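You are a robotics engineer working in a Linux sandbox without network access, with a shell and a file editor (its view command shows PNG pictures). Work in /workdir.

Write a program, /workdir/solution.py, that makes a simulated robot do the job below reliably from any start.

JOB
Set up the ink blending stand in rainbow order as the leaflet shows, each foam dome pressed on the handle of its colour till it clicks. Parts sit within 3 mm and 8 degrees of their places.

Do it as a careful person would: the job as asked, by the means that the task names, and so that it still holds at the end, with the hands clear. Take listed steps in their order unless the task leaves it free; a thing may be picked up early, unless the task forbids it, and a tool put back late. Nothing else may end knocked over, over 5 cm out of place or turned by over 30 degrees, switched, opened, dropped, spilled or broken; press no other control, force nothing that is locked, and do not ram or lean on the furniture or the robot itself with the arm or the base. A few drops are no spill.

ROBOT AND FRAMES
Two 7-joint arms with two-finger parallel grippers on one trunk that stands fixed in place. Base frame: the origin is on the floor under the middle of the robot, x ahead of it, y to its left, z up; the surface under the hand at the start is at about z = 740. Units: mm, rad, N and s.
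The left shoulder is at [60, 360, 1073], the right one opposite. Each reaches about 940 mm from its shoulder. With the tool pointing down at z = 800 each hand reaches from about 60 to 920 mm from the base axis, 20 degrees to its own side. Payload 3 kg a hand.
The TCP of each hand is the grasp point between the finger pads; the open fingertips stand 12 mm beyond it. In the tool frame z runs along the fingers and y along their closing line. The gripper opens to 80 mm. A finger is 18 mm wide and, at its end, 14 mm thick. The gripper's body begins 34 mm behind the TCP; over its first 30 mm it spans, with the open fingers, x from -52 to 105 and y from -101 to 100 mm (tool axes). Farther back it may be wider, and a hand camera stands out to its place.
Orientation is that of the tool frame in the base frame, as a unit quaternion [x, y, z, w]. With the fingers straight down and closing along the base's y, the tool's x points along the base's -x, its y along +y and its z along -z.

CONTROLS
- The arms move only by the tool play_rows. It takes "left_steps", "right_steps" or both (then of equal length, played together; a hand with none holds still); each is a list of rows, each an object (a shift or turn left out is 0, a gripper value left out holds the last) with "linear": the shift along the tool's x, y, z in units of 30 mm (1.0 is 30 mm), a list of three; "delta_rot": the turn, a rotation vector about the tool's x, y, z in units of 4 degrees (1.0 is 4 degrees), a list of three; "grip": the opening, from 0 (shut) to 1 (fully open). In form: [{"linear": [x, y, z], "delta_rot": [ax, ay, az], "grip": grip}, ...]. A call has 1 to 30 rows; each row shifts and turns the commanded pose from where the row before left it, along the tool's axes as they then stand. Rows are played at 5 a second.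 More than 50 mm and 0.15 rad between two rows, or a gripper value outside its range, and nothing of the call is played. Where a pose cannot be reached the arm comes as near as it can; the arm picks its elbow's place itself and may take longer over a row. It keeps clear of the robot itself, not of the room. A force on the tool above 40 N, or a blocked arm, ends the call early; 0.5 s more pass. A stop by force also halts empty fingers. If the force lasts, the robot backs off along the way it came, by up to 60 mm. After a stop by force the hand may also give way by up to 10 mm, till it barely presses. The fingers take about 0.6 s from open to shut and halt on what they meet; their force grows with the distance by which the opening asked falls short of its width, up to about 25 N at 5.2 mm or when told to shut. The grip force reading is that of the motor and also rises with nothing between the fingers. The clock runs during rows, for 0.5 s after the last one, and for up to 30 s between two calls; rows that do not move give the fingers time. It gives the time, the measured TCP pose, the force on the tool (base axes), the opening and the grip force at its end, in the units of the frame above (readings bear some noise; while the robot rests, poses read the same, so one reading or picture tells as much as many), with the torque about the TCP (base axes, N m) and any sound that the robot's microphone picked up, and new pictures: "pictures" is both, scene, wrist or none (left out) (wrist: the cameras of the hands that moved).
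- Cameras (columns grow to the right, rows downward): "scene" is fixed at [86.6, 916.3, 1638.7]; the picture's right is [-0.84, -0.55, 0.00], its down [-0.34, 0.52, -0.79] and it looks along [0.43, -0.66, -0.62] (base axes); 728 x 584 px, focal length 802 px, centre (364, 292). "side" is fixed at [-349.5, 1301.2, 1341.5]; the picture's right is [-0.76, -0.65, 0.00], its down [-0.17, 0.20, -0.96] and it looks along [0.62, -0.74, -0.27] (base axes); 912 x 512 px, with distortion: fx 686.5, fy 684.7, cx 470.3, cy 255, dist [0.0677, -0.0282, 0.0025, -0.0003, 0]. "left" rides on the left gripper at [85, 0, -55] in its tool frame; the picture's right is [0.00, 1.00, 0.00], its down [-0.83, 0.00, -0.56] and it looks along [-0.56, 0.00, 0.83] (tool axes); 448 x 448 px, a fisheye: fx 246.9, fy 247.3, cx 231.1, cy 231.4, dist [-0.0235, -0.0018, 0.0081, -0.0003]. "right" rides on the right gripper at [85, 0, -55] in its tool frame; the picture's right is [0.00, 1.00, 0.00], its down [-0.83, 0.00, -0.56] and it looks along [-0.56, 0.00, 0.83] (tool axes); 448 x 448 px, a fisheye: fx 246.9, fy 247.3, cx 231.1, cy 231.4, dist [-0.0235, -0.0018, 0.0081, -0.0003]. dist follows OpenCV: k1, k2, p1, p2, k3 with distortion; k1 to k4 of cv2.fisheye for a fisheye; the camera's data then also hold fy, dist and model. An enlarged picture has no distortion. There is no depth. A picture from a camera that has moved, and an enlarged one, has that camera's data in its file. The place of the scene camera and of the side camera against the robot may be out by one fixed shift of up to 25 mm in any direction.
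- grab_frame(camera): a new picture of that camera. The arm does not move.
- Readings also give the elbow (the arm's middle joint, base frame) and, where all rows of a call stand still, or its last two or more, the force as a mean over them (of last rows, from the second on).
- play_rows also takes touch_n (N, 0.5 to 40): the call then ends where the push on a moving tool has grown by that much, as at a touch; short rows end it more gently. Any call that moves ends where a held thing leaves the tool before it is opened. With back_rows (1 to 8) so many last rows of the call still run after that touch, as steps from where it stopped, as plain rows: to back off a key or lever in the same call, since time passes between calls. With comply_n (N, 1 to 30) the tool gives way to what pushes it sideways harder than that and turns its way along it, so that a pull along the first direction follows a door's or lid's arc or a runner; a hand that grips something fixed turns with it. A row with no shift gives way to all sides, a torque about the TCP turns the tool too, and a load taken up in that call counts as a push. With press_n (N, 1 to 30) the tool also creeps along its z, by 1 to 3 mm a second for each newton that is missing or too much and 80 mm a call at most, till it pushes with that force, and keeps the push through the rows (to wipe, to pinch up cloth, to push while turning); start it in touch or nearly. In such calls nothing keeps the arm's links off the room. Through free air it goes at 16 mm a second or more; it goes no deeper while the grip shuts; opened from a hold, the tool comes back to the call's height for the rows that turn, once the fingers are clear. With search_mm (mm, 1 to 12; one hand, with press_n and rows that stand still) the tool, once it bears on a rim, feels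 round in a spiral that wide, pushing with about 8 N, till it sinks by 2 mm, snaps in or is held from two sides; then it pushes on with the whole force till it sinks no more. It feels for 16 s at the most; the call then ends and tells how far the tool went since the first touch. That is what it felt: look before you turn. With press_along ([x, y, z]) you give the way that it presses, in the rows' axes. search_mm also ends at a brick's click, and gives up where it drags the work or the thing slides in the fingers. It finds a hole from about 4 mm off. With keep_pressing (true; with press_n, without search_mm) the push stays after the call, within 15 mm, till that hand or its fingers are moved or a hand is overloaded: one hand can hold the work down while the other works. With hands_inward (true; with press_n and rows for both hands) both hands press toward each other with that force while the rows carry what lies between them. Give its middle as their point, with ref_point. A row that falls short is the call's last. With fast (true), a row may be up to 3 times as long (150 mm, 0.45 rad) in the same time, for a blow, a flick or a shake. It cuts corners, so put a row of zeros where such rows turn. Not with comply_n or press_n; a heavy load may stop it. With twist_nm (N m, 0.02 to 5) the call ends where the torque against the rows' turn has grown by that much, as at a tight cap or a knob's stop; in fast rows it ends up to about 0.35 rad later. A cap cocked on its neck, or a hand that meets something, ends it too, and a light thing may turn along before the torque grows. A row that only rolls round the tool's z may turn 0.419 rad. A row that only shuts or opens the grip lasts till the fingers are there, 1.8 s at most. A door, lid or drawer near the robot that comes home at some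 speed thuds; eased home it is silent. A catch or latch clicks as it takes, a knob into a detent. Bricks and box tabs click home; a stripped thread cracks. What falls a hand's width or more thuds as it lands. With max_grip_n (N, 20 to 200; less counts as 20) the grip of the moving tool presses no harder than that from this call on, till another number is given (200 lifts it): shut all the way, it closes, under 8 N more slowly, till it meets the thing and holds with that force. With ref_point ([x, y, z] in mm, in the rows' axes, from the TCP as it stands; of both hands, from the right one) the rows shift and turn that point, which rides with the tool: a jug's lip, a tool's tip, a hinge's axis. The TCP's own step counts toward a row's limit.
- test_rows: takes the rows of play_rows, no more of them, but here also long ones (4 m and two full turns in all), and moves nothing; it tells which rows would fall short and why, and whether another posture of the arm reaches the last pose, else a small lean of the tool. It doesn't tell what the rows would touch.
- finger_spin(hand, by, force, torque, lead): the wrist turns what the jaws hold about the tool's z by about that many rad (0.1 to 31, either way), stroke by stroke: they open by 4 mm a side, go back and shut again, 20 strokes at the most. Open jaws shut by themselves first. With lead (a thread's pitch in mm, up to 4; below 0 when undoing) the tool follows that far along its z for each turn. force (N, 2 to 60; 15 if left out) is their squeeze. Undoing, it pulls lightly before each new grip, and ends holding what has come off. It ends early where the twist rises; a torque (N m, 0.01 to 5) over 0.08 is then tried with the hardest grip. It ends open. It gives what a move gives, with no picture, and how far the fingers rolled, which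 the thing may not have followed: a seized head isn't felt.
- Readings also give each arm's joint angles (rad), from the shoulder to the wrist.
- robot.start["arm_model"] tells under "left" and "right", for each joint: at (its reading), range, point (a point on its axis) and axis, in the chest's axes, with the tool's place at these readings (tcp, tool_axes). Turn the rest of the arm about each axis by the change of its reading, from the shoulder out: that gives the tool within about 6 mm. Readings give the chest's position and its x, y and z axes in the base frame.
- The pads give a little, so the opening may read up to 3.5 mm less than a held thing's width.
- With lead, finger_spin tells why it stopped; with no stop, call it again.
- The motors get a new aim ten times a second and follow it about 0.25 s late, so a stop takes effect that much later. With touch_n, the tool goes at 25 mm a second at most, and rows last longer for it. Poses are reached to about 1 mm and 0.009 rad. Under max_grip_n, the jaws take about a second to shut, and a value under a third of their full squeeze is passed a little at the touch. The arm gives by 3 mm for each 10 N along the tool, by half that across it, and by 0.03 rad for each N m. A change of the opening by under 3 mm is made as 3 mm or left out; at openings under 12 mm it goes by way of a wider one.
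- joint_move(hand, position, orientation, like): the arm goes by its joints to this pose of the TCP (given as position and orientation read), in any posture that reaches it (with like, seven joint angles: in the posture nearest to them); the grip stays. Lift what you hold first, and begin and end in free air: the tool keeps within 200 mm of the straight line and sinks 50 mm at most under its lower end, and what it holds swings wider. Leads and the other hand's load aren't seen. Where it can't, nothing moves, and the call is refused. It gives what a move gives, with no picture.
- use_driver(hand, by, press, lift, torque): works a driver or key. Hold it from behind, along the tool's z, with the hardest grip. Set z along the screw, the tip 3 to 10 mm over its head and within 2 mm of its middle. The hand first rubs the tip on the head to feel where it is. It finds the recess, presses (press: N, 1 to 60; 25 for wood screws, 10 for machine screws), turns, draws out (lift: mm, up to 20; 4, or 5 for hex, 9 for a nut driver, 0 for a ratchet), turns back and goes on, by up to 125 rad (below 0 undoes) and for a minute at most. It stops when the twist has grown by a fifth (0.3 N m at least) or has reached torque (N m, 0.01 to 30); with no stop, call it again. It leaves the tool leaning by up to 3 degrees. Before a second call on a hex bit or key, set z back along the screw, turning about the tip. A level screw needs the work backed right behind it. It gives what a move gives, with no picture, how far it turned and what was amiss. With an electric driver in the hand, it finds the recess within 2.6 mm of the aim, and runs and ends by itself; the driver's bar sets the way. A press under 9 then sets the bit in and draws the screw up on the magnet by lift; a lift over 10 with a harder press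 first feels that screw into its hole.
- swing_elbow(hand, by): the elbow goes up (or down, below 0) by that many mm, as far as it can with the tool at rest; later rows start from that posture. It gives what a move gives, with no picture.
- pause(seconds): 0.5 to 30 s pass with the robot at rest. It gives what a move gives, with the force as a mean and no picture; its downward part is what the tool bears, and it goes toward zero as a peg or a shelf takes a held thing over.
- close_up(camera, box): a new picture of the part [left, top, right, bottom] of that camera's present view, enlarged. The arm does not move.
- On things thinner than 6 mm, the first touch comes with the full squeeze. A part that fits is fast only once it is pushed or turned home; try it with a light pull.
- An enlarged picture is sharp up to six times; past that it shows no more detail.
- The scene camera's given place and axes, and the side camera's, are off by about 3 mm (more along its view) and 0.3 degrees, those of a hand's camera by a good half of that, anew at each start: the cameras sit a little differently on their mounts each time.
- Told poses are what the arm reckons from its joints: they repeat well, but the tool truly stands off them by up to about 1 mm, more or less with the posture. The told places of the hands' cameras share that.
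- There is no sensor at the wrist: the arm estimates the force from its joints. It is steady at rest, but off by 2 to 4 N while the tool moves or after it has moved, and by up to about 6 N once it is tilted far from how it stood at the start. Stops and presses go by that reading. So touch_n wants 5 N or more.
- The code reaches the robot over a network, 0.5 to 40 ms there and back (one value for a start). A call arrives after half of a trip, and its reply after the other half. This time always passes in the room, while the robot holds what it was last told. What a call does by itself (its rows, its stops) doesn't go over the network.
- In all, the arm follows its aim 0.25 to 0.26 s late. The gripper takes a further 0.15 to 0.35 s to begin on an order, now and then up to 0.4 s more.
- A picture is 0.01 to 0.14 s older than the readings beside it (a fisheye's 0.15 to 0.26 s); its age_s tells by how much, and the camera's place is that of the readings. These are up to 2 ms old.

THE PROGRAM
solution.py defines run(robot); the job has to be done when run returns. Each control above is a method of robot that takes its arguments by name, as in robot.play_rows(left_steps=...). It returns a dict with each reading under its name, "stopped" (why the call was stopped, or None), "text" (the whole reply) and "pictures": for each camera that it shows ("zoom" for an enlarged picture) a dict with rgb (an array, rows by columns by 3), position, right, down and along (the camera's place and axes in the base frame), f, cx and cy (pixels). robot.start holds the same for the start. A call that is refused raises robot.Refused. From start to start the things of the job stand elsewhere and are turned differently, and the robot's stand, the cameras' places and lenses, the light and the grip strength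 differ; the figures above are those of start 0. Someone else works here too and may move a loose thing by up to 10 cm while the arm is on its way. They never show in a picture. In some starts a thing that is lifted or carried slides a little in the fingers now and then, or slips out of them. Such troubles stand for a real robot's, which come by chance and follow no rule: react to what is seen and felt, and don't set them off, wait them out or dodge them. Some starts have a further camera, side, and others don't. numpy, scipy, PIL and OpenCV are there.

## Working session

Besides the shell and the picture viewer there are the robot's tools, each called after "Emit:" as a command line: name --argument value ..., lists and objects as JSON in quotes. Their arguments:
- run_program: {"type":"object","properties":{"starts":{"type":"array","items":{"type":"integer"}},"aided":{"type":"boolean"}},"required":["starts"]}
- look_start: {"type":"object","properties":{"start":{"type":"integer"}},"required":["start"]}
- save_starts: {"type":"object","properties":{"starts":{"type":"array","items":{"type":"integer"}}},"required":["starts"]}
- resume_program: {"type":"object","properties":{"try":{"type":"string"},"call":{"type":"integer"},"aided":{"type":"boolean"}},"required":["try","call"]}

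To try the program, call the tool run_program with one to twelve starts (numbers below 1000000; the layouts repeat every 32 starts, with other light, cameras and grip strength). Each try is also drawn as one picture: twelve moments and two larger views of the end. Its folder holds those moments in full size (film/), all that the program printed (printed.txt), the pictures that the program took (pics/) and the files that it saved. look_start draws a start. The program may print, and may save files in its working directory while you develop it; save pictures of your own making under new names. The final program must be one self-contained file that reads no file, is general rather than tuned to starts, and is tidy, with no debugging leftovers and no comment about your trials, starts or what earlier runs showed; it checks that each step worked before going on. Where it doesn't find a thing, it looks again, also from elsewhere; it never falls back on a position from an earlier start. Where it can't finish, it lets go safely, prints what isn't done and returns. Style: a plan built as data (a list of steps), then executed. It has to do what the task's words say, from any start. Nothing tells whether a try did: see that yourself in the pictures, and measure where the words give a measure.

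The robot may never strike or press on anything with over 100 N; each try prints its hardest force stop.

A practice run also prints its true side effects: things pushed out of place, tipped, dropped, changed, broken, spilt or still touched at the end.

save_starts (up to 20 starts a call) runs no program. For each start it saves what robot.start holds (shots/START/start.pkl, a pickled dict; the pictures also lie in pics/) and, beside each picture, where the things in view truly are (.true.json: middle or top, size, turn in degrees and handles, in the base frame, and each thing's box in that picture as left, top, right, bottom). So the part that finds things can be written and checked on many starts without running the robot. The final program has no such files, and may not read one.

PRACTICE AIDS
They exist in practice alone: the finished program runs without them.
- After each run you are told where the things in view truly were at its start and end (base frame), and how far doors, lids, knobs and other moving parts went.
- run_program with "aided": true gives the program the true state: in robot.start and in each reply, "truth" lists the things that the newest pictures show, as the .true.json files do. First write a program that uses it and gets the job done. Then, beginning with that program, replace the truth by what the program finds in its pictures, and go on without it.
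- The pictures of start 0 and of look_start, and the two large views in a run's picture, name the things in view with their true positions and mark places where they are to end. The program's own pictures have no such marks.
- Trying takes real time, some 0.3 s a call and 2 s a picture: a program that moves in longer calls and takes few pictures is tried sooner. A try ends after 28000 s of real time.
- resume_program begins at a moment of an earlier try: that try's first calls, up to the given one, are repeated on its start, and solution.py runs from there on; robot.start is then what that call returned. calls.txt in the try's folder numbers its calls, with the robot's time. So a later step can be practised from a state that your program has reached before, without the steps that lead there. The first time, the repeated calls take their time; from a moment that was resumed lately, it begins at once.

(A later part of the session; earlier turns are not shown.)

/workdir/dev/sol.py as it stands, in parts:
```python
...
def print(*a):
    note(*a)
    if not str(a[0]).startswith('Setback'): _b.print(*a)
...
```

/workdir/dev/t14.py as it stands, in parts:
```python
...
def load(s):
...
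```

Emit:
run_program --starts '[36,38,41,43,44,45,46,47]'

```text
start 36: the program ran to its end; ended at 910 s after 705 calls; force stops 0; side effects: none; picture: runs/020_start36/film.png
truly, at the start (base frame, mm): blending stand middle [595.0, -233.0, 754.0], turned -25.0 degrees; blending ink middle [761.0, -485.0, 761.0], turned 134.0 degrees; blending handle middle [664.0, 5.0, 783.0], turned -93.0 degrees; blending ink middle [712.0, -614.0, 761.0], turned -153.0 degrees; blending handle middle [855.0, 14.0, 774.0], turned 90.0 degrees; blending ink middle [723.0, -723.0, 752.0], turned 69.0 degrees; blending handle middle [671.0, 140.0, 783.0], turned -93.0 degrees; blending ink middle [643.0, -456.0, 761.0], turned 149.0 degrees; blending handle middle [706.0, 239.0, 774.0], turned -54.0 degrees; blending ink middle [785.0, -404.0, 752.0], turned 17.0 degrees; blending handle middle [624.0, 147.0, 783.0], turned 88.0 degrees; blending ink middle [619.0, -553.0, 761.0], turned -70.0 degrees; blending handle middle [763.0, 166.0, 783.0], turned 30.0 degrees; foam dome middle [544.0, -448.0, 757.0], turned -75.0 degrees; foam dome middle [540.0, 176.0, 757.0], turned -9.0 degrees; foam dome middle [548.0, -537.0, 758.0], turned -12.0 degrees
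truly, at the end (base frame, mm): blending stand middle [596.0, -231.0, 754.0], turned -25.0 degrees; blending ink middle [464.0, -209.0, 762.0], turned 155.0 degrees; blending handle middle [492.0, -146.0, 782.0], turned -101.0 degrees; blending ink middle [512.0, -229.0, 762.0], turned -114.0 degrees; blending handle middle [540.0, -168.0, 782.0], turned 28.0 degrees; blending ink middle [559.0, -251.0, 762.0], turned 156.0 degrees; blending handle middle [587.0, -189.0, 782.0], turned -118.0 degrees; blending ink middle [606.0, -273.0, 762.0], turned 156.0 degrees; blending handle middle [634.0, -211.0, 782.0], turned 137.0 degrees; blending ink middle [653.0, -295.0, 762.0], turned -25.0 degrees; blending handle middle [681.0, -232.0, 782.0], turned 41.0 degrees; blending ink middle [700.0, -316.0, 762.0], turned -26.0 degrees; blending handle middle [729.0, -254.0, 782.0], turned -43.0 degrees; foam dome middle [492.0, -146.0, 822.0], turned -35.0 degrees; foam dome middle [540.0, -168.0, 822.0], turned -37.0 degrees; foam dome middle [587.0, -189.0, 822.0], turned -1.0 degrees
All parts are in their places.

start 38: the program ran to its end; ended at 2635 s after 6787 calls; force stops 0; side effects: none; picture: runs/020_start38/film.png
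truly, at the start (base frame, mm): blending stand middle [623.0, -102.0, 754.0], turned 12.0 degrees; blending ink middle [839.0, -499.0, 757.0], turned 85.0 degrees; blending handle middle [741.0, 173.0, 783.0], turned -85.0 degrees; blending ink middle [723.0, -472.0, 761.0], turned -90.0 degrees; blending handle middle [694.0, 387.0, 754.0], turned -28.0 degrees; blending ink middle [699.0, -586.0, 752.0], turned -18.0 degrees; blending handle middle [729.0, 308.0, 783.0], turned -85.0 degrees; blending ink middle [697.0, -312.0, 761.0], turned -132.0 degrees; blending handle middle [858.0, 347.0, 754.0], turned 131.0 degrees; blending ink middle [549.0, -511.0, 752.0], turned 113.0 degrees; blending handle middle [735.0, 241.0, 783.0], turned -85.0 degrees; blending ink middle [722.0, -378.0, 761.0], turned -47.0 degrees; blending handle middle [827.0, 261.0, 783.0], turned -148.0 degrees; foam dome middle [592.0, -432.0, 756.0], turned -97.0 degrees; foam dome middle [798.0, 44.0, 751.0], turned -139.0 degrees; foam dome middle [630.0, -338.0, 760.0], turned 58.0 degrees
truly, at the end (base frame, mm): blending stand middle [623.0, -102.0, 754.0], turned 12.0 degrees; blending ink middle [504.0, -163.0, 762.0], turned -167.0 degrees; blending handle middle [488.0, -96.0, 782.0], turned -121.0 degrees; blending ink middle [553.0, -151.0, 762.0], turned -168.0 degrees; blending handle middle [377.0, -179.0, 774.0], turned -139.0 degrees; blending ink middle [606.0, -140.0, 762.0], turned 12.0 degrees; blending handle middle [729.0, 308.0, 783.0], turned -85.0 degrees; blending ink middle [656.0, -129.0, 762.0], turned -78.0 degrees; blending handle middle [858.0, 347.0, 754.0], turned 131.0 degrees; blending ink middle [706.0, -119.0, 762.0], turned -167.0 degrees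; blending handle middle [735.0, 241.0, 783.0], turned -85.0 degrees; blending ink middle [757.0, -107.0, 762.0], turned 102.0 degrees; blending handle middle [827.0, 261.0, 783.0], turned -148.0 degrees; foam dome middle [592.0, -432.0, 756.0], turned -97.0 degrees; foam dome middle [798.0, 44.0, 751.0], turned -139.0 degrees; foam dome middle [630.0, -338.0, 760.0], turned 58.0 degrees
Not done: orange handle, yellow handle, green handle, blue handle, purple handle, red dome, orange dome, yellow dome, green dome, blue dome, purple dome

start 41: the program ran to its end; ended at 876 s after 661 calls; force stops 0; side effects: none; picture: runs/020_start41/film.png
truly, at the start (base frame, mm): blending stand middle [615.0, -187.0, 754.0], turned -88.0 degrees; blending ink middle [691.0, -670.0, 752.0], turned -161.0 degrees; blending handle middle [612.0, 127.0, 783.0], turned -60.0 degrees; blending ink middle [718.0, -552.0, 761.0], turned -37.0 degrees; blending handle middle [864.0, 270.0, 774.0], turned -139.0 degrees; blending ink middle [768.0, -401.0, 761.0], turned -143.0 degrees; blending handle middle [677.0, 188.0, 783.0], turned -90.0 degrees; blending ink middle [631.0, -449.0, 761.0], turned 177.0 degrees; blending handle middle [742.0, -29.0, 754.0], turned 167.0 degrees; blending ink middle [833.0, -578.0, 752.0], turned -178.0 degrees; blending handle middle [631.0, 31.0, 783.0], turned -108.0 degrees; blending ink middle [692.0, -485.0, 761.0], turned -59.0 degrees; blending handle middle [710.0, 285.0, 774.0], turned -57.0 degrees; foam dome middle [563.0, -558.0, 760.0], turned 171.0 degrees; foam dome middle [530.0, 237.0, 751.0], turned 93.0 degrees; foam dome middle [567.0, -398.0, 760.0], turned 53.0 degrees
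truly, at the end (base frame, mm): blending stand middle [620.0, -187.0, 754.0], turned -88.0 degrees; blending ink middle [580.0, -58.0, 762.0], turned -177.0 degrees; blending handle middle [649.0, -56.0, 782.0], turned -72.0 degrees; blending ink middle [582.0, -110.0, 762.0], turned 93.0 degrees; blending handle middle [651.0, -107.0, 782.0], turned -167.0 degrees; blending ink middle [585.0, -162.0, 762.0], turned -87.0 degrees; blending handle middle [653.0, -159.0, 782.0], turned -117.0 degrees; blending ink middle [588.0, -214.0, 762.0], turned -177.0 degrees; blending handle middle [655.0, -211.0, 782.0], turned 87.0 degrees; blending ink middle [589.0, -267.0, 762.0], turned -88.0 degrees; blending handle middle [657.0, -263.0, 782.0], turned -111.0 degrees; blending ink middle [591.0, -317.0, 762.0], turned 2.0 degrees; blending handle middle [660.0, -315.0, 782.0], turned -94.0 degrees; foam dome middle [649.0, -56.0, 822.0], turned -143.0 degrees; foam dome middle [651.0, -107.0, 822.0], turned 65.0 degrees; foam dome middle [653.0, -159.0, 822.0], turned 76.0 degrees
All parts are in their places.

start 43: the program ran to its end; ended at 557 s after 450 calls; force stops 0; side effects: bl handle purple is still touched; picture: runs/020_start43/film.png
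truly, at the start (base frame, mm): blending stand middle [625.0, -190.0, 754.0], turned -90.0 degrees; blending ink middle [908.0, -515.0, 752.0], turned -126.0 degrees; blending handle middle [628.0, 114.0, 783.0], turned 8.0 degrees; blending ink middle [673.0, -572.0, 761.0], turned -90.0 degrees; blending handle middle [740.0, 292.0, 774.0], turned 105.0 degrees; blending ink middle [714.0, -700.0, 752.0], turned -113.0 degrees; blending handle middle [704.0, 202.0, 783.0], turned 76.0 degrees; blending ink middle [673.0, -428.0, 761.0], turned -97.0 degrees; blending handle middle [767.0, 39.0, 783.0], turned 48.0 degrees; blending ink middle [731.0, -290.0, 752.0], turned 173.0 degrees; blending handle middle [623.0, 181.0, 783.0], turned -113.0 degrees; blending ink middle [704.0, -497.0, 761.0], turned -43.0 degrees; blending handle middle [915.0, 132.0, 774.0], turned -86.0 degrees; foam dome middle [600.0, -568.0, 760.0], turned -90.0 degrees; foam dome middle [739.0, -41.0, 751.0], turned -9.0 degrees; foam dome middle [569.0, -395.0, 760.0], turned 7.0 degrees
truly, at the end (base frame, mm): blending stand middle [625.0, -190.0, 754.0], turned -90.0 degrees; blending ink middle [592.0, -59.0, 762.0], turned -90.0 degrees; blending handle middle [659.0, -59.0, 782.0], turned -5.0 degrees; blending ink middle [591.0, -112.0, 762.0], turned -1.0 degrees; blending handle middle [660.0, -112.0, 782.0], turned 70.0 degrees; blending ink middle [591.0, -164.0, 762.0], turned -89.0 degrees; blending handle middle [659.0, -164.0, 782.0], turned 51.0 degrees; blending ink middle [591.0, -216.0, 762.0], turned -91.0 degrees; blending handle middle [659.0, -216.0, 782.0], turned 48.0 degrees; blending ink middle [591.0, -267.0, 762.0], turned -90.0 degrees; blending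 handle middle [659.0, -268.0, 782.0], turned -135.0 degrees; blending ink middle [591.0, -319.0, 762.0], turned 0.0 degrees; blending handle middle [526.0, -80.0, 889.0], turned -92.0 degrees; foam dome middle [600.0, -568.0, 760.0], turned -90.0 degrees; foam dome middle [739.0, -41.0, 751.0], turned -9.0 degrees; foam dome middle [569.0, -395.0, 760.0], turned 7.0 degrees
Stopped: the purple handle cannot be set down
Not done: purple handle, red dome, orange dome, yellow dome, green dome, blue dome, purple dome

start 44: the program ran to its end; ended at 758 s after 604 calls; force stops 0; side effects: none; picture: runs/020_start44/film.png
truly, at the start (base frame, mm): blending stand middle [577.0, -211.0, 754.0], turned -6.0 degrees; blending ink middle [479.0, -502.0, 752.0], turned 80.0 degrees; blending handle middle [627.0, 262.0, 783.0], turned -100.0 degrees; blending ink middle [708.0, -521.0, 761.0], turned 165.0 degrees; blending handle middle [837.0, 178.0, 774.0], turned -90.0 degrees; blending ink middle [824.0, -406.0, 752.0], turned 48.0 degrees; blending handle middle [705.0, 247.0, 783.0], turned 48.0 degrees; blending ink middle [659.0, -362.0, 761.0], turned -113.0 degrees; blending handle middle [771.0, 319.0, 754.0], turned 36.0 degrees; blending ink middle [666.0, -670.0, 752.0], turned 13.0 degrees; blending handle middle [627.0, 87.0, 783.0], turned -169.0 degrees; blending ink middle [673.0, -450.0, 761.0], turned -92.0 degrees; blending handle middle [725.0, -31.0, 774.0], turned 13.0 degrees; foam dome middle [592.0, -371.0, 760.0], turned 152.0 degrees; foam dome middle [781.0, 54.0, 757.0], turned -53.0 degrees; foam dome middle [525.0, -418.0, 751.0], turned -79.0 degrees
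truly, at the end (base frame, mm): blending stand middle [577.0, -211.0, 754.0], turned -6.0 degrees; blending ink middle [444.0, -231.0, 762.0], turned 174.0 degrees; blending handle middle [452.0, -164.0, 782.0], turned -143.0 degrees; blending ink middle [496.0, -237.0, 762.0], turned -97.0 degrees; blending handle middle [503.0, -169.0, 782.0], turned -98.0 degrees; blending ink middle [548.0, -242.0, 762.0], turned -6.0 degrees; blending handle middle [555.0, -175.0, 782.0], turned 10.0 degrees; blending ink middle [600.0, -248.0, 762.0], turned -96.0 degrees; blending handle middle [607.0, -180.0, 782.0], turned -153.0 degrees; blending ink middle [650.0, -253.0, 762.0], turned 84.0 degrees; blending handle middle [658.0, -185.0, 782.0], turned 169.0 degrees; blending ink middle [703.0, -259.0, 762.0], turned -95.0 degrees; blending handle middle [710.0, -191.0, 782.0], turned 6.0 degrees; foam dome middle [452.0, -164.0, 822.0], turned 175.0 degrees; foam dome middle [503.0, -169.0, 822.0], turned -68.0 degrees; foam dome middle [555.0, -175.0, 822.0], turned -55.0 degrees
All parts are in their places.

start 45: the program ran to its end; ended at 931 s after 681 calls; force stops 0; side effects: none; picture: runs/020_start45/film.png
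truly, at the start (base frame, mm): blending stand middle [605.0, -200.0, 754.0], turned -88.0 degrees; blending ink middle [721.0, -297.0, 752.0], turned -157.0 degrees; blending handle middle [677.0, 52.0, 783.0], turned -90.0 degrees; blending ink middle [700.0, -569.0, 761.0], turned -130.0 degrees; blending handle middle [747.0, -31.0, 754.0], turned -153.0 degrees; blending ink middle [890.0, -539.0, 752.0], turned -20.0 degrees; blending handle middle [613.0, 212.0, 783.0], turned 91.0 degrees; blending ink middle [696.0, -444.0, 761.0], turned -101.0 degrees; blending handle middle [696.0, -70.0, 754.0], turned -34.0 degrees; blending ink middle [558.0, -632.0, 756.0], turned -4.0 degrees; blending handle middle [677.0, 120.0, 783.0], turned -90.0 degrees; blending ink middle [673.0, -500.0, 761.0], turned -92.0 degrees; blending handle middle [873.0, 96.0, 774.0], turned -159.0 degrees; foam dome middle [547.0, -489.0, 758.0], turned -12.0 degrees; foam dome middle [837.0, 201.0, 751.0], turned -156.0 degrees; foam dome middle [557.0, -431.0, 760.0], turned -107.0 degrees
truly, at the end (base frame, mm): blending stand middle [605.0, -200.0, 754.0], turned -88.0 degrees; blending ink middle [568.0, -71.0, 762.0], turned -178.0 degrees; blending handle middle [636.0, -69.0, 782.0], turned -98.0 degrees; blending ink middle [569.0, -123.0, 762.0], turned 2.0 degrees; blending handle middle [637.0, -121.0, 782.0], turned 11.0 degrees; blending ink middle [571.0, -176.0, 762.0], turned 1.0 degrees; blending handle middle [639.0, -174.0, 782.0], turned 65.0 degrees; blending ink middle [572.0, -227.0, 762.0], turned -88.0 degrees; blending handle middle [640.0, -225.0, 782.0], turned -24.0 degrees; blending ink middle [574.0, -279.0, 762.0], turned 1.0 degrees;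 blending handle middle [642.0, -277.0, 782.0], turned -117.0 degrees; blending ink middle [575.0, -331.0, 762.0], turned -88.0 degrees; blending handle middle [643.0, -329.0, 782.0], turned 177.0 degrees; foam dome middle [636.0, -69.0, 822.0], turned 54.0 degrees; foam dome middle [637.0, -121.0, 822.0], turned 175.0 degrees; foam dome middle [639.0, -174.0, 822.0], turned -76.0 degrees
All parts are in their places.

start 46: the program ran to its end; ended at 901 s after 677 calls; force stops 0; side effects: none; picture: runs/020_start46/film.png
truly, at the start (base frame, mm): blending stand middle [581.0, -98.0, 754.0], turned -89.0 degrees; blending ink middle [735.0, -324.0, 761.0], turned -140.0 degrees; blending handle middle [676.0, 143.0, 783.0], turned -89.0 degrees; blending ink middle [673.0, -473.0, 761.0], turned -90.0 degrees; blending handle middle [558.0, 360.0, 754.0], turned -40.0 degrees; blending ink middle [603.0, -534.0, 756.0], turned -8.0 degrees; blending handle middle [607.0, 273.0, 783.0], turned -71.0 degrees; blending ink middle [674.0, -329.0, 761.0], turned -97.0 degrees; blending handle middle [741.0, 63.0, 754.0], turned 162.0 degrees; blending ink middle [882.0, -410.0, 752.0], turned -52.0 degrees; blending handle middle [703.0, 275.0, 783.0], turned -57.0 degrees; blending ink middle [614.0, -413.0, 761.0], turned -137.0 degrees; blending handle middle [858.0, 352.0, 774.0], turned -126.0 degrees; foam dome middle [546.0, -451.0, 757.0], turned 124.0 degrees; foam dome middle [561.0, 106.0, 760.0], turned 11.0 degrees; foam dome middle [529.0, -367.0, 751.0], turned -91.0 degrees
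truly, at the end (base frame, mm): blending stand middle [581.0, -98.0, 754.0], turned -89.0 degrees; blending ink middle [545.0, 32.0, 762.0], turned -179.0 degrees; blending handle middle [613.0, 32.0, 782.0], turned -101.0 degrees; blending ink middle [546.0, -21.0, 762.0], turned 91.0 degrees; blending handle middle [614.0, -20.0, 782.0], turned 94.0 degrees; blending ink middle [546.0, -72.0, 762.0], turned 0.0 degrees; blending handle middle [614.0, -72.0, 782.0], turned -103.0 degrees; blending ink middle [547.0, -124.0, 762.0], turned -89.0 degrees; blending handle middle [615.0, -124.0, 782.0], turned 88.0 degrees; blending ink middle [547.0, -177.0, 762.0], turned 0.0 degrees; blending handle middle [615.0, -176.0, 782.0], turned -94.0 degrees; blending ink middle [548.0, -228.0, 762.0], turned -90.0 degrees; blending handle middle [616.0, -228.0, 782.0], turned -173.0 degrees; foam dome middle [613.0, 32.0, 822.0], turned 173.0 degrees; foam dome middle [614.0, -20.0, 822.0], turned 7.0 degrees; foam dome middle [614.0, -72.0, 822.0], turned -33.0 degrees
All parts are in their places.

start 47: the program ran to its end; ended at 808 s after 633 calls; force stops 0; side effects: none; picture: runs/020_start47/film.png
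truly, at the start (base frame, mm): blending stand middle [613.0, -128.0, 754.0], turned 135.0 degrees; blending ink middle [600.0, -330.0, 758.0], turned -127.0 degrees; blending handle middle [677.0, 102.0, 783.0], turned -90.0 degrees; blending ink middle [656.0, -537.0, 761.0], turned -98.0 degrees; blending handle middle [872.0, 216.0, 774.0], turned 58.0 degrees; blending ink middle [516.0, -573.0, 757.0], turned 171.0 degrees; blending handle middle [677.0, 238.0, 783.0], turned -90.0 degrees; blending ink middle [675.0, -395.0, 761.0], turned -105.0 degrees; blending handle middle [827.0, 350.0, 774.0], turned -161.0 degrees; blending ink middle [770.0, -568.0, 757.0], turned 27.0 degrees; blending handle middle [677.0, 170.0, 783.0], turned -90.0 degrees; blending ink middle [666.0, -466.0, 761.0], turned -100.0 degrees; blending handle middle [687.0, 338.0, 774.0], turned -43.0 degrees; foam dome middle [541.0, -411.0, 756.0], turned 71.0 degrees; foam dome middle [600.0, 170.0, 760.0], turned -90.0 degrees; foam dome middle [602.0, -389.0, 760.0], turned -98.0 degrees
truly, at the end (base frame, mm): blending stand middle [613.0, -128.0, 754.0], turned 135.0 degrees; blending ink middle [729.0, -196.0, 762.0], turned -135.0 degrees; blending handle middle [681.0, -244.0, 782.0], turned -114.0 degrees; blending ink middle [692.0, -159.0, 762.0], turned -136.0 degrees; blending handle middle [643.0, -207.0, 782.0], turned 30.0 degrees; blending ink middle [655.0, -122.0, 762.0], turned 135.0 degrees; blending handle middle [607.0, -171.0, 782.0], turned -124.0 degrees; blending ink middle [619.0, -85.0, 762.0], turned -135.0 degrees; blending handle middle [570.0, -134.0, 782.0], turned 155.0 degrees; blending ink middle [581.0, -49.0, 762.0], turned 135.0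 degrees; blending handle middle [533.0, -97.0, 782.0], turned -113.0 degrees; blending ink middle [544.0, -12.0, 762.0], turned 45.0 degrees; blending handle middle [497.0, -60.0, 782.0], turned -81.0 degrees; foam dome middle [681.0, -244.0, 822.0], turned 74.0 degrees; foam dome middle [643.0, -207.0, 822.0], turned -149.0 degrees; foam dome middle [607.0, -171.0, 822.0], turned -68.0 degrees
All parts are in their places.
```

```bash
cd /workdir && n=$(grep -n "^orange handle" runs/020_start38/log.txt | head -1 | cut -d: -f1); sed -n "$n,+62p" runs/020_start38/log.txt | cut -c1-200; grep -c . runs/020_start38/log.txt; grep Setback runs/020_start38/log.txt | sort | uniq -c | sort -rn | head -8 | cut -c1-200
```

```text
orange handle  t 322.6 q3 [0.2, 0.5] real 545
    grasp left c8.4 [691.0, 409.0, 760.0] tilt 34 roll -39 bend 32 o43
    seen orange handle [700.5, 352.0, 752.0] tilt 83.9 sup 0.98 moved 1.5
    grasp left c7.5 [691.0, 409.0, 760.0] tilt 35 roll -40 bend 33 o43
    seen orange handle [700.2, 353.0, 752.6] tilt 83.9 sup 1.0 moved 1.2
    shut 30.6 37.4 at [-0.1, 0.1, -1.0]
    hold [-40.9, 2.1, 40.9] [-41.2, 2.1, 41.1] axis [41.7, -1.9] was [-42.5, -0.2, 39.8] sup 0.98 w 30.6
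    place standings left c2.5 [374.0, -181.0, 798.0] tilt 46 roll -43 bend 52 o0
    hold [-41.7, 0.3, 42.9] [-41.9, 0.3, 43.0] axis [41.1, -0.2] was [-41.2, 2.1, 41.1] sup 0.88 w 30.6
orange handle  t 362.3 q3 [0.1, 0.5] real 620
    stuck left [374.9, -180.6, 892.7] for [400.0, 480.0, 1030.0] [1.1, 0.6, 0.1, 1.8, -0.9, 1.2, -0.8]
Setback: the left arm did not get there: out of reach
    stuck left [374.9, -180.6, 892.7] for [374.9, -180.6, 915.0] [1.1, 0.6, 0.1, 1.8, -0.9, 1.2, -0.8]
Setback: the left arm did not get there: out of reach
    stuck left [374.9, -180.6, 892.7] for [374.9, -180.6, 915.0] [1.1, 0.6, 0.1, 1.8, -0.9, 1.2, -0.8]
Setback: the left arm did not get there: out of reach
    stuck left [374.9, -180.6, 892.7] for [374.9, -180.6, 915.0] [1.1, 0.6, 0.1, 1.8, -0.9, 1.2, -0.8]
Setback: the left arm did not get there: out of reach
    stuck left [374.9, -180.6, 892.7] for [374.9, -180.6, 915.0] [1.1, 0.6, 0.1, 1.8, -0.9, 1.2, -0.8]
Setback: the left arm did not get there: out of reach
    stuck left [374.9, -180.6, 892.7] for [374.9, -180.6, 915.0] [1.1, 0.6, 0.1, 1.8, -0.9, 1.2, -0.8]
Setback: the left arm did not get there: out of reach
    stuck left [374.9, -180.6, 892.7] for [374.9, -180.6, 915.0] [1.1, 0.6, 0.1, 1.8, -0.9, 1.2, -0.8]
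orange handle  t 369.5 q3 [0.1, 0.5] real 628
    stuck left [374.9, -180.6, 892.7] for [400.0, 480.0, 1030.0] [1.1, 0.6, 0.1, 1.8, -0.9, 1.2, -0.8]
Setback: the left arm did not get there: out of reach
    stuck left [374.9, -180.6, 892.7] for [374.9, -180.6, 915.0] [1.1, 0.6, 0.1, 1.8, -0.9, 1.2, -0.8]
Setback: the left arm did not get there: out of reach
    stuck left [374.9, -180.6, 892.7] for [374.9, -180.6, 915.0] [1.1, 0.6, 0.1, 1.8, -0.9, 1.2, -0.8]
Setback: the left arm did not get there: out of reach
    stuck left [374.9, -180.6, 892.7] for [374.9, -180.6, 915.0] [1.1, 0.6, 0.1, 1.8, -0.9, 1.2, -0.8]
Setback: the left arm did not get there: out of reach
    stuck left [374.9, -180.6, 892.7] for [374.9, -180.6, 915.0] [1.1, 0.6, 0.1, 1.8, -0.9, 1.2, -0.8]
Setback: the left arm did not get there: out of reach
    stuck left [374.9, -180.6, 892.7] for [374.9, -180.6, 915.0] [1.1, 0.6, 0.1, 1.8, -0.9, 1.2, -0.8]
Setback: the left arm did not get there: out of reach
    stuck left [374.9, -180.6, 892.7] for [374.9, -180.6, 915.0] [1.1, 0.6, 0.1, 1.8, -0.9, 1.2, -0.8]
orange handle  t 375.8 q3 [0.1, 0.5] real 635
    stuck left [374.9, -180.6, 892.7] for [400.0, 480.0, 1030.0] [1.1, 0.6, 0.1, 1.8, -0.9, 1.2, -0.8]
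Setback: the left arm did not get there: out of reach
    stuck left [374.9, -180.6, 892.7] for [374.9, -180.6, 915.0] [1.1, 0.6, 0.1, 1.8, -0.9, 1.2, -0.8]
Setback: the left arm did not get there: out of reach
    stuck left [374.9, -180.6, 892.7] for [374.9, -180.6, 915.0] [1.1, 0.6, 0.1, 1.8, -0.9, 1.2, -0.8]
Setback: the left arm did not get there: out of reach
    stuck left [374.9, -180.6, 892.7] for [374.9, -180.6, 915.0] [1.1, 0.6, 0.1, 1.8, -0.9, 1.2, -0.8]
Setback: the left arm did not get there: out of reach
    stuck left [374.9, -180.6, 892.7] for [374.9, -180.6, 915.0] [1.1, 0.6, 0.1, 1.8, -0.9, 1.2, -0.8]
Setback: the left arm did not get there: out of reach
    stuck left [374.9, -180.6, 892.7] for [374.9, -180.6, 915.0] [1.1, 0.6, 0.1, 1.8, -0.9, 1.2, -0.8]
Setback: the left arm did not get there: out of reach
    stuck left [374.9, -180.6, 892.7] for [374.9, -180.6, 915.0] [1.1, 0.6, 0.1, 1.8, -0.9, 1.2, -0.8]
orange handle  t 382.1 q3 [0.1, 0.5] real 643
    stuck left [374.9, -180.6, 892.7] for [400.0, 480.0, 1030.0] [1.1, 0.6, 0.1, 1.8, -0.9, 1.2, -0.8]
Setback: the left arm did not get there: out of reach
    stuck left [374.9, -180.6, 892.7] for [374.9, -180.6, 915.0] [1.1, 0.6, 0.1, 1.8, -0.9, 1.2, -0.8]
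Setback: the left arm did not get there: out of reach
    stuck left [374.9, -180.6, 892.7] for [374.9, -180.6, 915.0] [1.1, 0.6, 0.1, 1.8, -0.9, 1.2, -0.8]
Setback: the left arm did not get there: out of reach
    stuck left [374.9, -180.6, 892.7] for [374.9, -180.6, 915.0] [1.1, 0.6, 0.1, 1.8, -0.9, 1.2, -0.8]
Setback: the left arm did not get there: out of reach
    stuck left [374.9, -180.6, 892.7] for [374.9, -180.6, 915.0] [1.1, 0.6, 0.1, 1.8, -0.9, 1.2, -0.8]
Setback: the left arm did not get there: out of reach
    stuck left [374.9, -180.6, 892.7] for [374.9, -180.6, 915.0] [1.1, 0.6, 0.1, 1.8, -0.9, 1.2, -0.8]
7703
    768 Setback: the left arm did not get there: out of reach
     24 Setback: there is no way to take the yellow handle
     24 Setback: there is no way to take the purple handle
     24 Setback: there is no way to take the green handle
     24 Setback: there is no way to take the blue handle
      1 Setback: the right arm did not get there: stopped in row 7 (right hand): the held thing left the tool; the commanded pose is now the measured one
      1 Setback: the purple ink has left the fingers
```

```bash
cd /workdir && n=$(grep -n "^purple handle" runs/020_start43/log.txt | head -1 | cut -d: -f1); sed -n "$n,\$p" runs/020_start43/log.txt | cut -c1-200 | head -70
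```

```text
purple handle  t 509.8 q3 [-1.0, 0.1] real 856
    grasp left c8.4 [912.0, 132.0, 800.0] tilt 42 roll 39 bend 9 o43
    elbow left [386.0, 382.0, 1082.0] [2.9, -1.4, -2.1, 1.0, -1.4, 0.5, 0.4] -> [386.0, 382.0, 1082.0] [2.9, -1.4, -2.1, 1.0, -1.4, 0.5, 0.4] 0.9 0.2 None
    seen purple handle [914.7, 132.7, 739.1] tilt 0.9 sup 0.95 moved 2.7
    out of reach: left c7.6 [913.0, 133.0, 798.0] tilt 42 roll 38 bend 9 o43
    out of reach: left c8.4 [913.0, 133.0, 798.0] tilt 42 roll 48 bend 9 o43
    grasp left c8.4 [909.0, 135.0, 802.0] tilt 42 roll 38 bend 8 o43
    elbow left [384.0, 376.0, 1036.0] [2.9, -1.6, -2.0, 0.9, -1.6, 0.5, 0.4] -> [384.0, 376.0, 1037.0] [2.9, -1.6, -2.0, 0.9, -1.6, 0.5, 0.4] 0.8 0.2 None
    seen purple handle [915.4, 132.0, 739.2] tilt 0.0 sup 0.76 moved 1.0
    shut 30.6 22.6 at [-1.5, 0.3, 0.9]
    hold [36.7, 0.5, 51.9] [36.7, 0.5, 51.9] axis [-38.2, -0.6] was [37.1, 0.4, 52.2] sup 0.99 w 30.6
    out of reach: left c1.9 [441.0, -323.0, 803.0] tilt 41 roll 95 bend 13 o0
    out of reach: left c2.0 [441.0, -324.0, 803.0] tilt 41 roll 105 bend 25 o0
    out of reach: left c2.0 [441.0, -205.0, 803.0] tilt 41 roll 111 bend 17 o0
    out of reach: left c2.0 [441.0, -325.0, 803.0] tilt 41 roll 115 bend 38 o0
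    out of reach: left c2.0 [451.0, -317.0, 803.0] tilt 41 roll -4 bend 14 o0
    out of reach: left c2.0 [441.0, -206.0, 803.0] tilt 41 roll 121 bend 31 o0
    out of reach: left c2.0 [452.0, -318.0, 803.0] tilt 41 roll -15 bend 26 o0
    out of reach: left c2.0 [441.0, -326.0, 803.0] tilt 41 roll 125 bend 54 o0
    out of reach: left c2.0 [452.0, -198.0, 803.0] tilt 41 roll -20 bend 19 o0
    out of reach: left c2.1 [453.0, -319.0, 803.0] tilt 41 roll -25 bend 40 o0
    out of reach: left c2.1 [453.0, -199.0, 803.0] tilt 41 roll -30 bend 32 o0
    out of reach: left c2.1 [454.0, -200.0, 803.0] tilt 41 roll -40 bend 45 o0
    out of reach: left c2.1 [454.0, -320.0, 803.0] tilt 41 roll -35 bend 56 o0
    out of reach: left c2.1 [454.0, -201.0, 803.0] tilt 41 roll -50 bend 58 o0
    place standings None
Setback: there is no place for the purple handle as it is held
    hold [36.5, 0.3, 52.0] [36.7, 0.3, 51.8] axis [-38.3, -0.4] was [36.7, 0.5, 51.9] sup 1.0 w 30.6
    out of reach: left c2.0 [441.0, -323.0, 803.0] tilt 41 roll 95 bend 13 o0
    out of reach: left c2.0 [441.0, -324.0, 803.0] tilt 41 roll 105 bend 25 o0
    out of reach: left c2.0 [441.0, -205.0, 803.0] tilt 41 roll 110 bend 18 o0
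    out of reach: left c2.0 [441.0, -325.0, 803.0] tilt 41 roll 115 bend 39 o0
    out of reach: left c2.0 [451.0, -317.0, 803.0] tilt 41 roll -5 bend 14 o0
    out of reach: left c2.0 [441.0, -206.0, 803.0] tilt 41 roll 121 bend 31 o0
    out of reach: left c2.0 [452.0, -318.0, 803.0] tilt 41 roll -15 bend 26 o0
    out of reach: left c2.0 [441.0, -326.0, 803.0] tilt 41 roll 125 bend 55 o0
    out of reach: left c2.1 [452.0, -198.0, 803.0] tilt 41 roll -20 bend 18 o0
    out of reach: left c2.1 [453.0, -319.0, 803.0] tilt 41 roll -25 bend 39 o0
    out of reach: left c2.1 [453.0, -199.0, 803.0] tilt 41 roll -30 bend 32 o0
    out of reach: left c2.1 [454.0, -199.0, 803.0] tilt 41 roll -40 bend 45 o0
    out of reach: left c2.1 [454.0, -319.0, 803.0] tilt 41 roll -35 bend 55 o0
    out of reach: left c2.1 [454.0, -200.0, 803.0] tilt 41 roll -50 bend 58 o0
    place standings None
Setback: there is no place for the purple handle as it is held
    hold [36.5, 0.4, 52.1] [36.7, 0.4, 51.9] axis [-38.3, -0.3] was [36.7, 0.3, 51.8] sup 0.99 w 30.6
    out of reach: left c2.0 [441.0, -323.0, 803.0] tilt 41 roll 95 bend 14 o0
    out of reach: left c2.0 [441.0, -324.0, 803.0] tilt 41 roll 105 bend 25 o0
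    out of reach: left c2.0 [441.0, -205.0, 803.0] tilt 41 roll 110 bend 18 o0
    out of reach: left c2.0 [441.0, -325.0, 803.0] tilt 41 roll 115 bend 39 o0
    out of reach: left c2.0 [450.0, -317.0, 803.0] tilt 41 roll -5 bend 14 o0
    out of reach: left c2.0 [441.0, -207.0, 803.0] tilt 41 roll 120 bend 31 o0
    out of reach: left c2.0 [452.0, -318.0, 803.0] tilt 41 roll -15 bend 25 o0
    out of reach: left c2.0 [441.0, -327.0, 803.0] tilt 41 roll 125 bend 55 o0
    out of reach: left c2.0 [452.0, -198.0, 803.0] tilt 41 roll -20 bend 18 o0
    out of reach: left c2.1 [453.0, -318.0, 803.0] tilt 41 roll -25 bend 39 o0
    out of reach: left c2.1 [453.0, -198.0, 803.0] tilt 41 roll -30 bend 31 o0
    out of reach: left c2.1 [454.0, -319.0, 803.0] tilt 41 roll -35 bend 55 o0
    out of reach: left c2.1 [454.0, -199.0, 803.0] tilt 41 roll -40 bend 45 o0
    out of reach: left c2.1 [454.0, -200.0, 803.0] tilt 41 roll -50 bend 58 o0
    place standings None
Setback: there is no place for the purple handle as it is held
    hold [36.6, 0.5, 52.0] [36.8, 0.5, 51.9] axis [-38.4, -0.4] was [36.7, 0.4, 51.9] sup 0.99 w 30.6
    stuck left [538.4, -85.9, 903.5] for [448.0, -204.0, 830.0] [2.9, -1.5, -1.6, 1.7, -1.5, 1.6, 1.0]
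Setback: the left arm did not get there: out of reach
    hold [36.6, 0.4, 51.9] [36.6, 0.4, 51.9] axis [-38.2, -0.7] was [36.8, 0.5, 51.9] sup 1.0 w 30.6
    stuck left [539.1, -85.4, 915.0] for [448.0, -204.0, 830.0] [2.9, -1.5, -1.6, 1.7, -1.4, 1.6, 1.0]
Setback: the left arm did not get there: out of reach
    hold [36.6, 0.4, 51.9] [36.6, 0.4, 51.9] axis [-38.2, -0.7] was [36.6, 0.4, 51.9] sup 1.0 w 30.6
    stuck left [539.0, -84.7, 914.7] for [448.0, -204.0, 830.0] [2.9, -1.5, -1.6, 1.7, -1.4, 1.6, 1.0]
Setback: the left arm did not get there: out of reach
```

```bash
cd /workdir && grep -h " q3 " runs/0{19,20}_start*/log.txt | grep -v "t [0-9]\{4\}" | sed 's/.*q3 \[//; s/\].*//; s/,//' | tr ' ' '\n' | awk '{a=$1<0?-$1:$1; h[int(a*10+0.5)]++} END{for(k=0;k<30;k++) if(h[k]) printf "%.1f:%d ", k/10,h[k]; print ""}'; grep -h "swung\|refused" runs/0{19,20}_start*/log.txt | cut -c1-170 | grep "400.0, -\?480\|refused" | head -40; n=$(grep -n "^blue handle" runs/020_start43/log.txt | head -1 | cut -d: -f1); sed -n "$((n-16)),$((n+16))p" runs/020_start43/log.txt | cut -c1-170 | grep -v "hold\|seen"
```

```text
0.0:72 0.1:201 0.2:85 0.3:107 0.4:118 0.5:122 0.6:41 0.7:32 0.8:2 0.9:1 1.0:1 2.3:2 
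    swung right [1.3, 0.4, -1.2, 2.4, 1.7, 1.7, -2.3] [-0.4, -0.5, 0.1, 2.7, 0.0, 1.0, -0.4] [400.0, -480.0, 1030.0] elbow [-21.0, -318.0, 1387.0] t 784.9
    swung left [-0.0, -0.1, 0.3, 2.3, 1.0, 1.0, -1.8] [-0.4, -0.5, 0.1, 2.7, 0.0, 1.0, -0.4] [400.0, 480.0, 1031.0] elbow [-21.0, 318.0, 1386.0] t 566.6
    swung left [0.9, 0.5, -0.9, 2.3, 1.8, 1.9, -2.3] [-0.4, -0.5, 0.1, 2.7, 0.0, 1.0, -0.4] [400.0, 480.0, 1030.0] elbow [-21.0, 318.0, 1387.0] t 951.5
    swung left [0.7, 0.0, -0.4, 2.1, 0.9, 1.1, -1.6] [-0.4, -0.5, 0.1, 2.7, 0.0, 1.0, -0.4] [400.0, 480.0, 1030.0] elbow [-21.0, 318.0, 1387.0] t 541.7
    swung left [0.7, -0.1, -0.4, 2.4, 1.2, 0.9, 1.1] [-0.4, -0.5, 0.1, 2.7, 0.0, 1.0, -0.4] [400.0, 480.0, 1030.0] elbow [-21.0, 318.0, 1386.0] t 537.5
    joint_move refused right [1.3, 0.2, -0.8, 2.2, 0.1, 0.8, 2.1] [520.0, 0.0, 980.0]
    swung left [-0.0, -0.1, 0.3, 2.3, 1.1, 1.0, -2.0] [-0.4, -0.5, 0.1, 2.7, 0.1, 1.0, -0.4] [400.0, 480.0, 1030.0] elbow [-21.0, 318.0, 1386.0] t 529.6
    swung left [0.0, -0.1, 0.3, 2.3, 1.0, 1.0, -1.8] [-0.4, -0.5, 0.1, 2.7, 0.1, 1.0, -0.4] [400.0, 480.0, 1030.0] elbow [-21.0, 317.0, 1386.0] t 354.0
    swung left [0.5, -0.1, -0.1, 2.3, 0.9, 0.9, -1.7] [-0.4, -0.5, 0.1, 2.7, 0.0, 1.0, -0.4] [400.0, 480.0, 1030.0] elbow [-22.0, 319.0, 1386.0] t 493.8
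    down nudge 0 [-0.1, -0.2, -0.1] F [0.0, -1.1, -1.9] click False w 30.9 lift 0.0
    result yellow handle True [-0.5, -0.7, -0.4] tilt 0.8 sup 0.9
green handle  t 408.2 q3 [0.0, 0.3] real 700
    grasp right c2.0 [767.0, 40.0, 811.0] tilt 8 roll -25 bend 51 o43 direct
    grasp right c1.3 [767.0, 39.0, 810.0] tilt 9 roll -25 bend 48 o43 direct
    shut 30.9 22.6 at [0.4, -0.1, 0.3]
    place seatings right c1.0 [659.0, -215.0, 810.0] tilt 10 roll -8 bend 20 o0
    elbow right [273.0, -408.0, 1316.0] [-0.5, 0.5, 0.7, 2.1, -0.4, 0.5, -0.4] -> [258.0, -332.0, 1331.0] [0.1, 0.4, 0.2, 2.1, 0.1, 0.5, -0.7] 1.4 0.5 None
    place seatings right c0.3 [659.0, -216.0, 809.0] tilt 10 roll -8 bend 20 o0
    place seatings right c0.3 [658.0, -216.0, 810.0] tilt 10 roll -8 bend 19 o0
    down nudge 0 [-0.1, -0.2, -0.9] F [1.9, 0.9, 1.2] click False w 30.9 lift 0.0
    result green handle True [-0.0, 0.4, -0.4] tilt 0.5 sup 0.96
blue handle  t 447.3 q3 [-0.5, 0.2] real 764
    grasp right c0.8 [622.0, 181.0, 810.0] tilt 0 roll -5 bend 58 o43 direct
    studied blue handle [623.0, 183.0, 781.0] 3 sup [0.82] ([622.6, 181.2, 783.9], [-0.01, 0.01, 1.0])
    grasp right c0.2 [622.0, 181.0, 810.0] tilt 0 roll -27 bend 59 o43 direct
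    grasp right c0.1 [623.0, 181.0, 808.0] tilt 0 roll -27 bend 59 o43 direct
    shut 30.9 22.8 at [-0.0, -0.2, -0.1]
    place seatings right c0.9 [659.0, -269.0, 807.0] tilt 1 roll -13 bend 32 o0
    place seatings right c0.1 [659.0, -269.0, 807.0] tilt 1 roll -13 bend 32 o0
    place seatings right c0.1 [659.0, -268.0, 807.0] tilt 1 roll -13 bend 33 o0
    down nudge 0 [0.3, -0.6, 0.3] F [3.0, 2.3, 4.5] click False w 30.9 lift 0.0
    result blue handle True [0.7, 0.1, -0.4] tilt 0.5 sup 0.9
purple handle  t 509.8 q3 [-1.0, 0.1] real 856
```

```bash
cd /workdir && python3 - <<'EOF'
import pickle,glob
s=pickle.load(open(sorted(glob.glob('shots/*/start.pkl'))[0],'rb'))
m=s['arm_model']
print(m.keys())
print(m['left'])
EOF
for s in 36 41 44 45 46 47; do echo "== $s"; grep -n "Setback\|leant\|stuck\|studied\|ASIDE\|    stand\|taken\|out of reach\|False \[" runs/020_start$s/log.txt | cut -c1-130 | head -24; done
```

```text
dict_keys(['left', 'right'])
{'at': [0.09617, 0.00803, -0.00541, 2.11237, 0.0, 1.02084, 0.0918], 'range': [[-2.86234, 2.86234], [-1.72788, 1.72788], [-2.86234, 2.86234], [0.10472, 3.03687], [-2.86234, 2.86234], [-0.57596, 3.12414], [-3.64774, 2.07694]], 'point': [[60.0, 360.0, 0.0], [60.0, 360.0, 0.0], [62.5, 359.8, 316.0], [144.7, 352.3, 315.3], [513.7, 318.7, 185.1], [513.7, 318.7, 185.1], [601.4, 310.7, 78.1]], 'axis': [[0.0, 0.0, -1.0], [0.0961, 0.9954, 0.0], [-0.008, 0.0008, -1.0], [0.0907, 0.9959, 0.0], [-0.8492, 0.0773, 0.5224], [0.0907, 0.9959, 0.0], [-0.0004, 0.0, 1.0]], 'slides': [False, False, False, False, False, False, False], 'tcp': [601.4, 310.7, -21.9], 'tool_axes': [[-1.0, -0.0009, -0.0004], [-0.0009, 1.0, 0.0], [0.0004, 0.0, -1.0]]}
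== 36
20:    stand [-0.5, 2.0, 3.3] sup 0.98 x 80.1 True
44:    studied orange ink [711.0, -287.0, 761.0] 3 sup [] False
48:    studied orange ink [684.0, -536.0, 765.0] 3 sup [0.87] ([684.6, -530.7, 761.5], [0.01, -0.02, 1.0])
230:    studied orange handle [857.0, 13.0, 774.0] 3 sup [0.93] ([856.1, 13.9, 774.5], [0.0, 0.0, 1.0])
353:    studied blue handle [626.0, 150.0, 781.0] 3 sup [0.76] ([624.4, 147.0, 783.4], [-0.0, 0.0, 1.0])
== 41
39:    result yellow ink False [-0.4, 3.0, 0.1] tilt 0.0 sup 1.0
55:    result green ink False [0.6, 3.1, -0.0] tilt 0.2 sup 1.0
59:    stand [2.5, 0.1, -0.2] sup 0.95 x 105.9 True
136:    studied green handle [740.0, -60.0, 765.0] 3 sup [0.94] ([741.9, -28.3, 753.3], [0.0, -0.99, 0.12])
148:    taken True [-0.0, -0.9, 0.8] 30.6 18.6 [-2.3, 0.2, -1.2] [2.1, 3.0, 0.1] sight [-0.09, -0.71, -0.7] [-0.08, 0.71, -0.7]
160:    studied blue handle [632.0, 34.0, 781.0] 3 sup [0.82] ([630.3, 30.5, 782.7], [-0.01, 0.01, 1.0])
206:    stand [1.7, -0.7, 1.8] sup 0.98 x 9.4 True
209:    stand [3.6, 2.6, -2.0] sup 0.33 x 3.7 False
229:    stand [-3.7, 0.7, -2.8] sup 1.0 x 21.2 True
== 44
132:    taken True [-0.2, 0.4, 0.5] 30.7 18.9 [2.5, 1.8, 0.3] [0.6, 0.5, -0.2] sight [0.07, -0.77, -0.63] [0.06, 0.77, -0.63]
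240:    stand [6.2, -0.4, 0.2] sup 0.83 x 10.7 True
261:    stand [-5.9, 0.2, 0.4] sup 1.0 x 20.9 True
== 45
110:    studied orange handle [748.0, -33.0, 751.0] 3 sup [0.81] ([747.6, -31.3, 754.5], [0.36, -0.92, 0.13])
121:    taken True [0.0, 0.4, -1.1] 31.0 18.7 [-0.8, 2.0, 0.4] [-1.2, 0.3, -0.6] sight [0.24, 0.77, -0.59] [0.06, -0.71, -0.7]
154:    studied green handle [668.0, -104.0, 765.0] 3 sup [0.81] ([696.0, -69.4, 754.6], [-0.6, -0.79, 0.12])
164:    taken True [0.5, 0.4, 0.0] 31.0 19.0 [-0.1, 2.9, -0.5] [-2.7, 0.4, 0.4] sight [-0.02, -0.77, -0.63] [-0.02, 0.77, -0.63]
318:    result orange ink False [5.3, -3.0, 5.8] tilt 1.5 sup 0.85
331:    stand [-0.1, 1.5, -2.7] sup 0.88 x 22.4 True
== 46
101:    studied orange handle [560.0, 392.0, 765.0] 3 sup [0.89] ([558.9, 360.4, 753.6], [0.04, 0.99, 0.12])
111:    taken True [-0.0, -0.3, 0.5] 30.7 18.6 [1.4, -1.2, 1.2] [-2.6, 0.0, 0.9] sight [-0.07, -0.72, -0.69] [-0.07, 0.72, -0.69]
138:    studied green handle [748.0, 0.0, 765.0] 3 sup [0.84] ([741.4, 63.9, 753.9], [0.05, -0.99, 0.11])
152:    taken True [-0.3, 0.3, -1.0] 30.7 18.6 [1.7, -1.4, 1.8] [-1.5, -0.7, 2.5] sight [-0.03, -0.67, -0.74] [-0.04, 0.67, -0.74]
282:    stand [4.3, -4.2, 0.0] sup 0.65 x 6.1 False
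== 47
192:    stand [3.7, -3.8, -0.2] sup 0.69 x 17.4 True
196:    stand [-4.6, 3.2, 0.3] sup 0.83 x 19.6 True
282:    stand [-1.6, -3.1, -0.2] sup 0.76 x 10.1 True
285:    stand [2.2, 3.0, 0.2] sup 0.31 x 3.5 False
289:    stand [2.2, 3.3, 0.3] sup 0.36 x 4.2 False
296:    stand [2.1, 3.1, 0.3] sup 0.34 x 4.2 False
```

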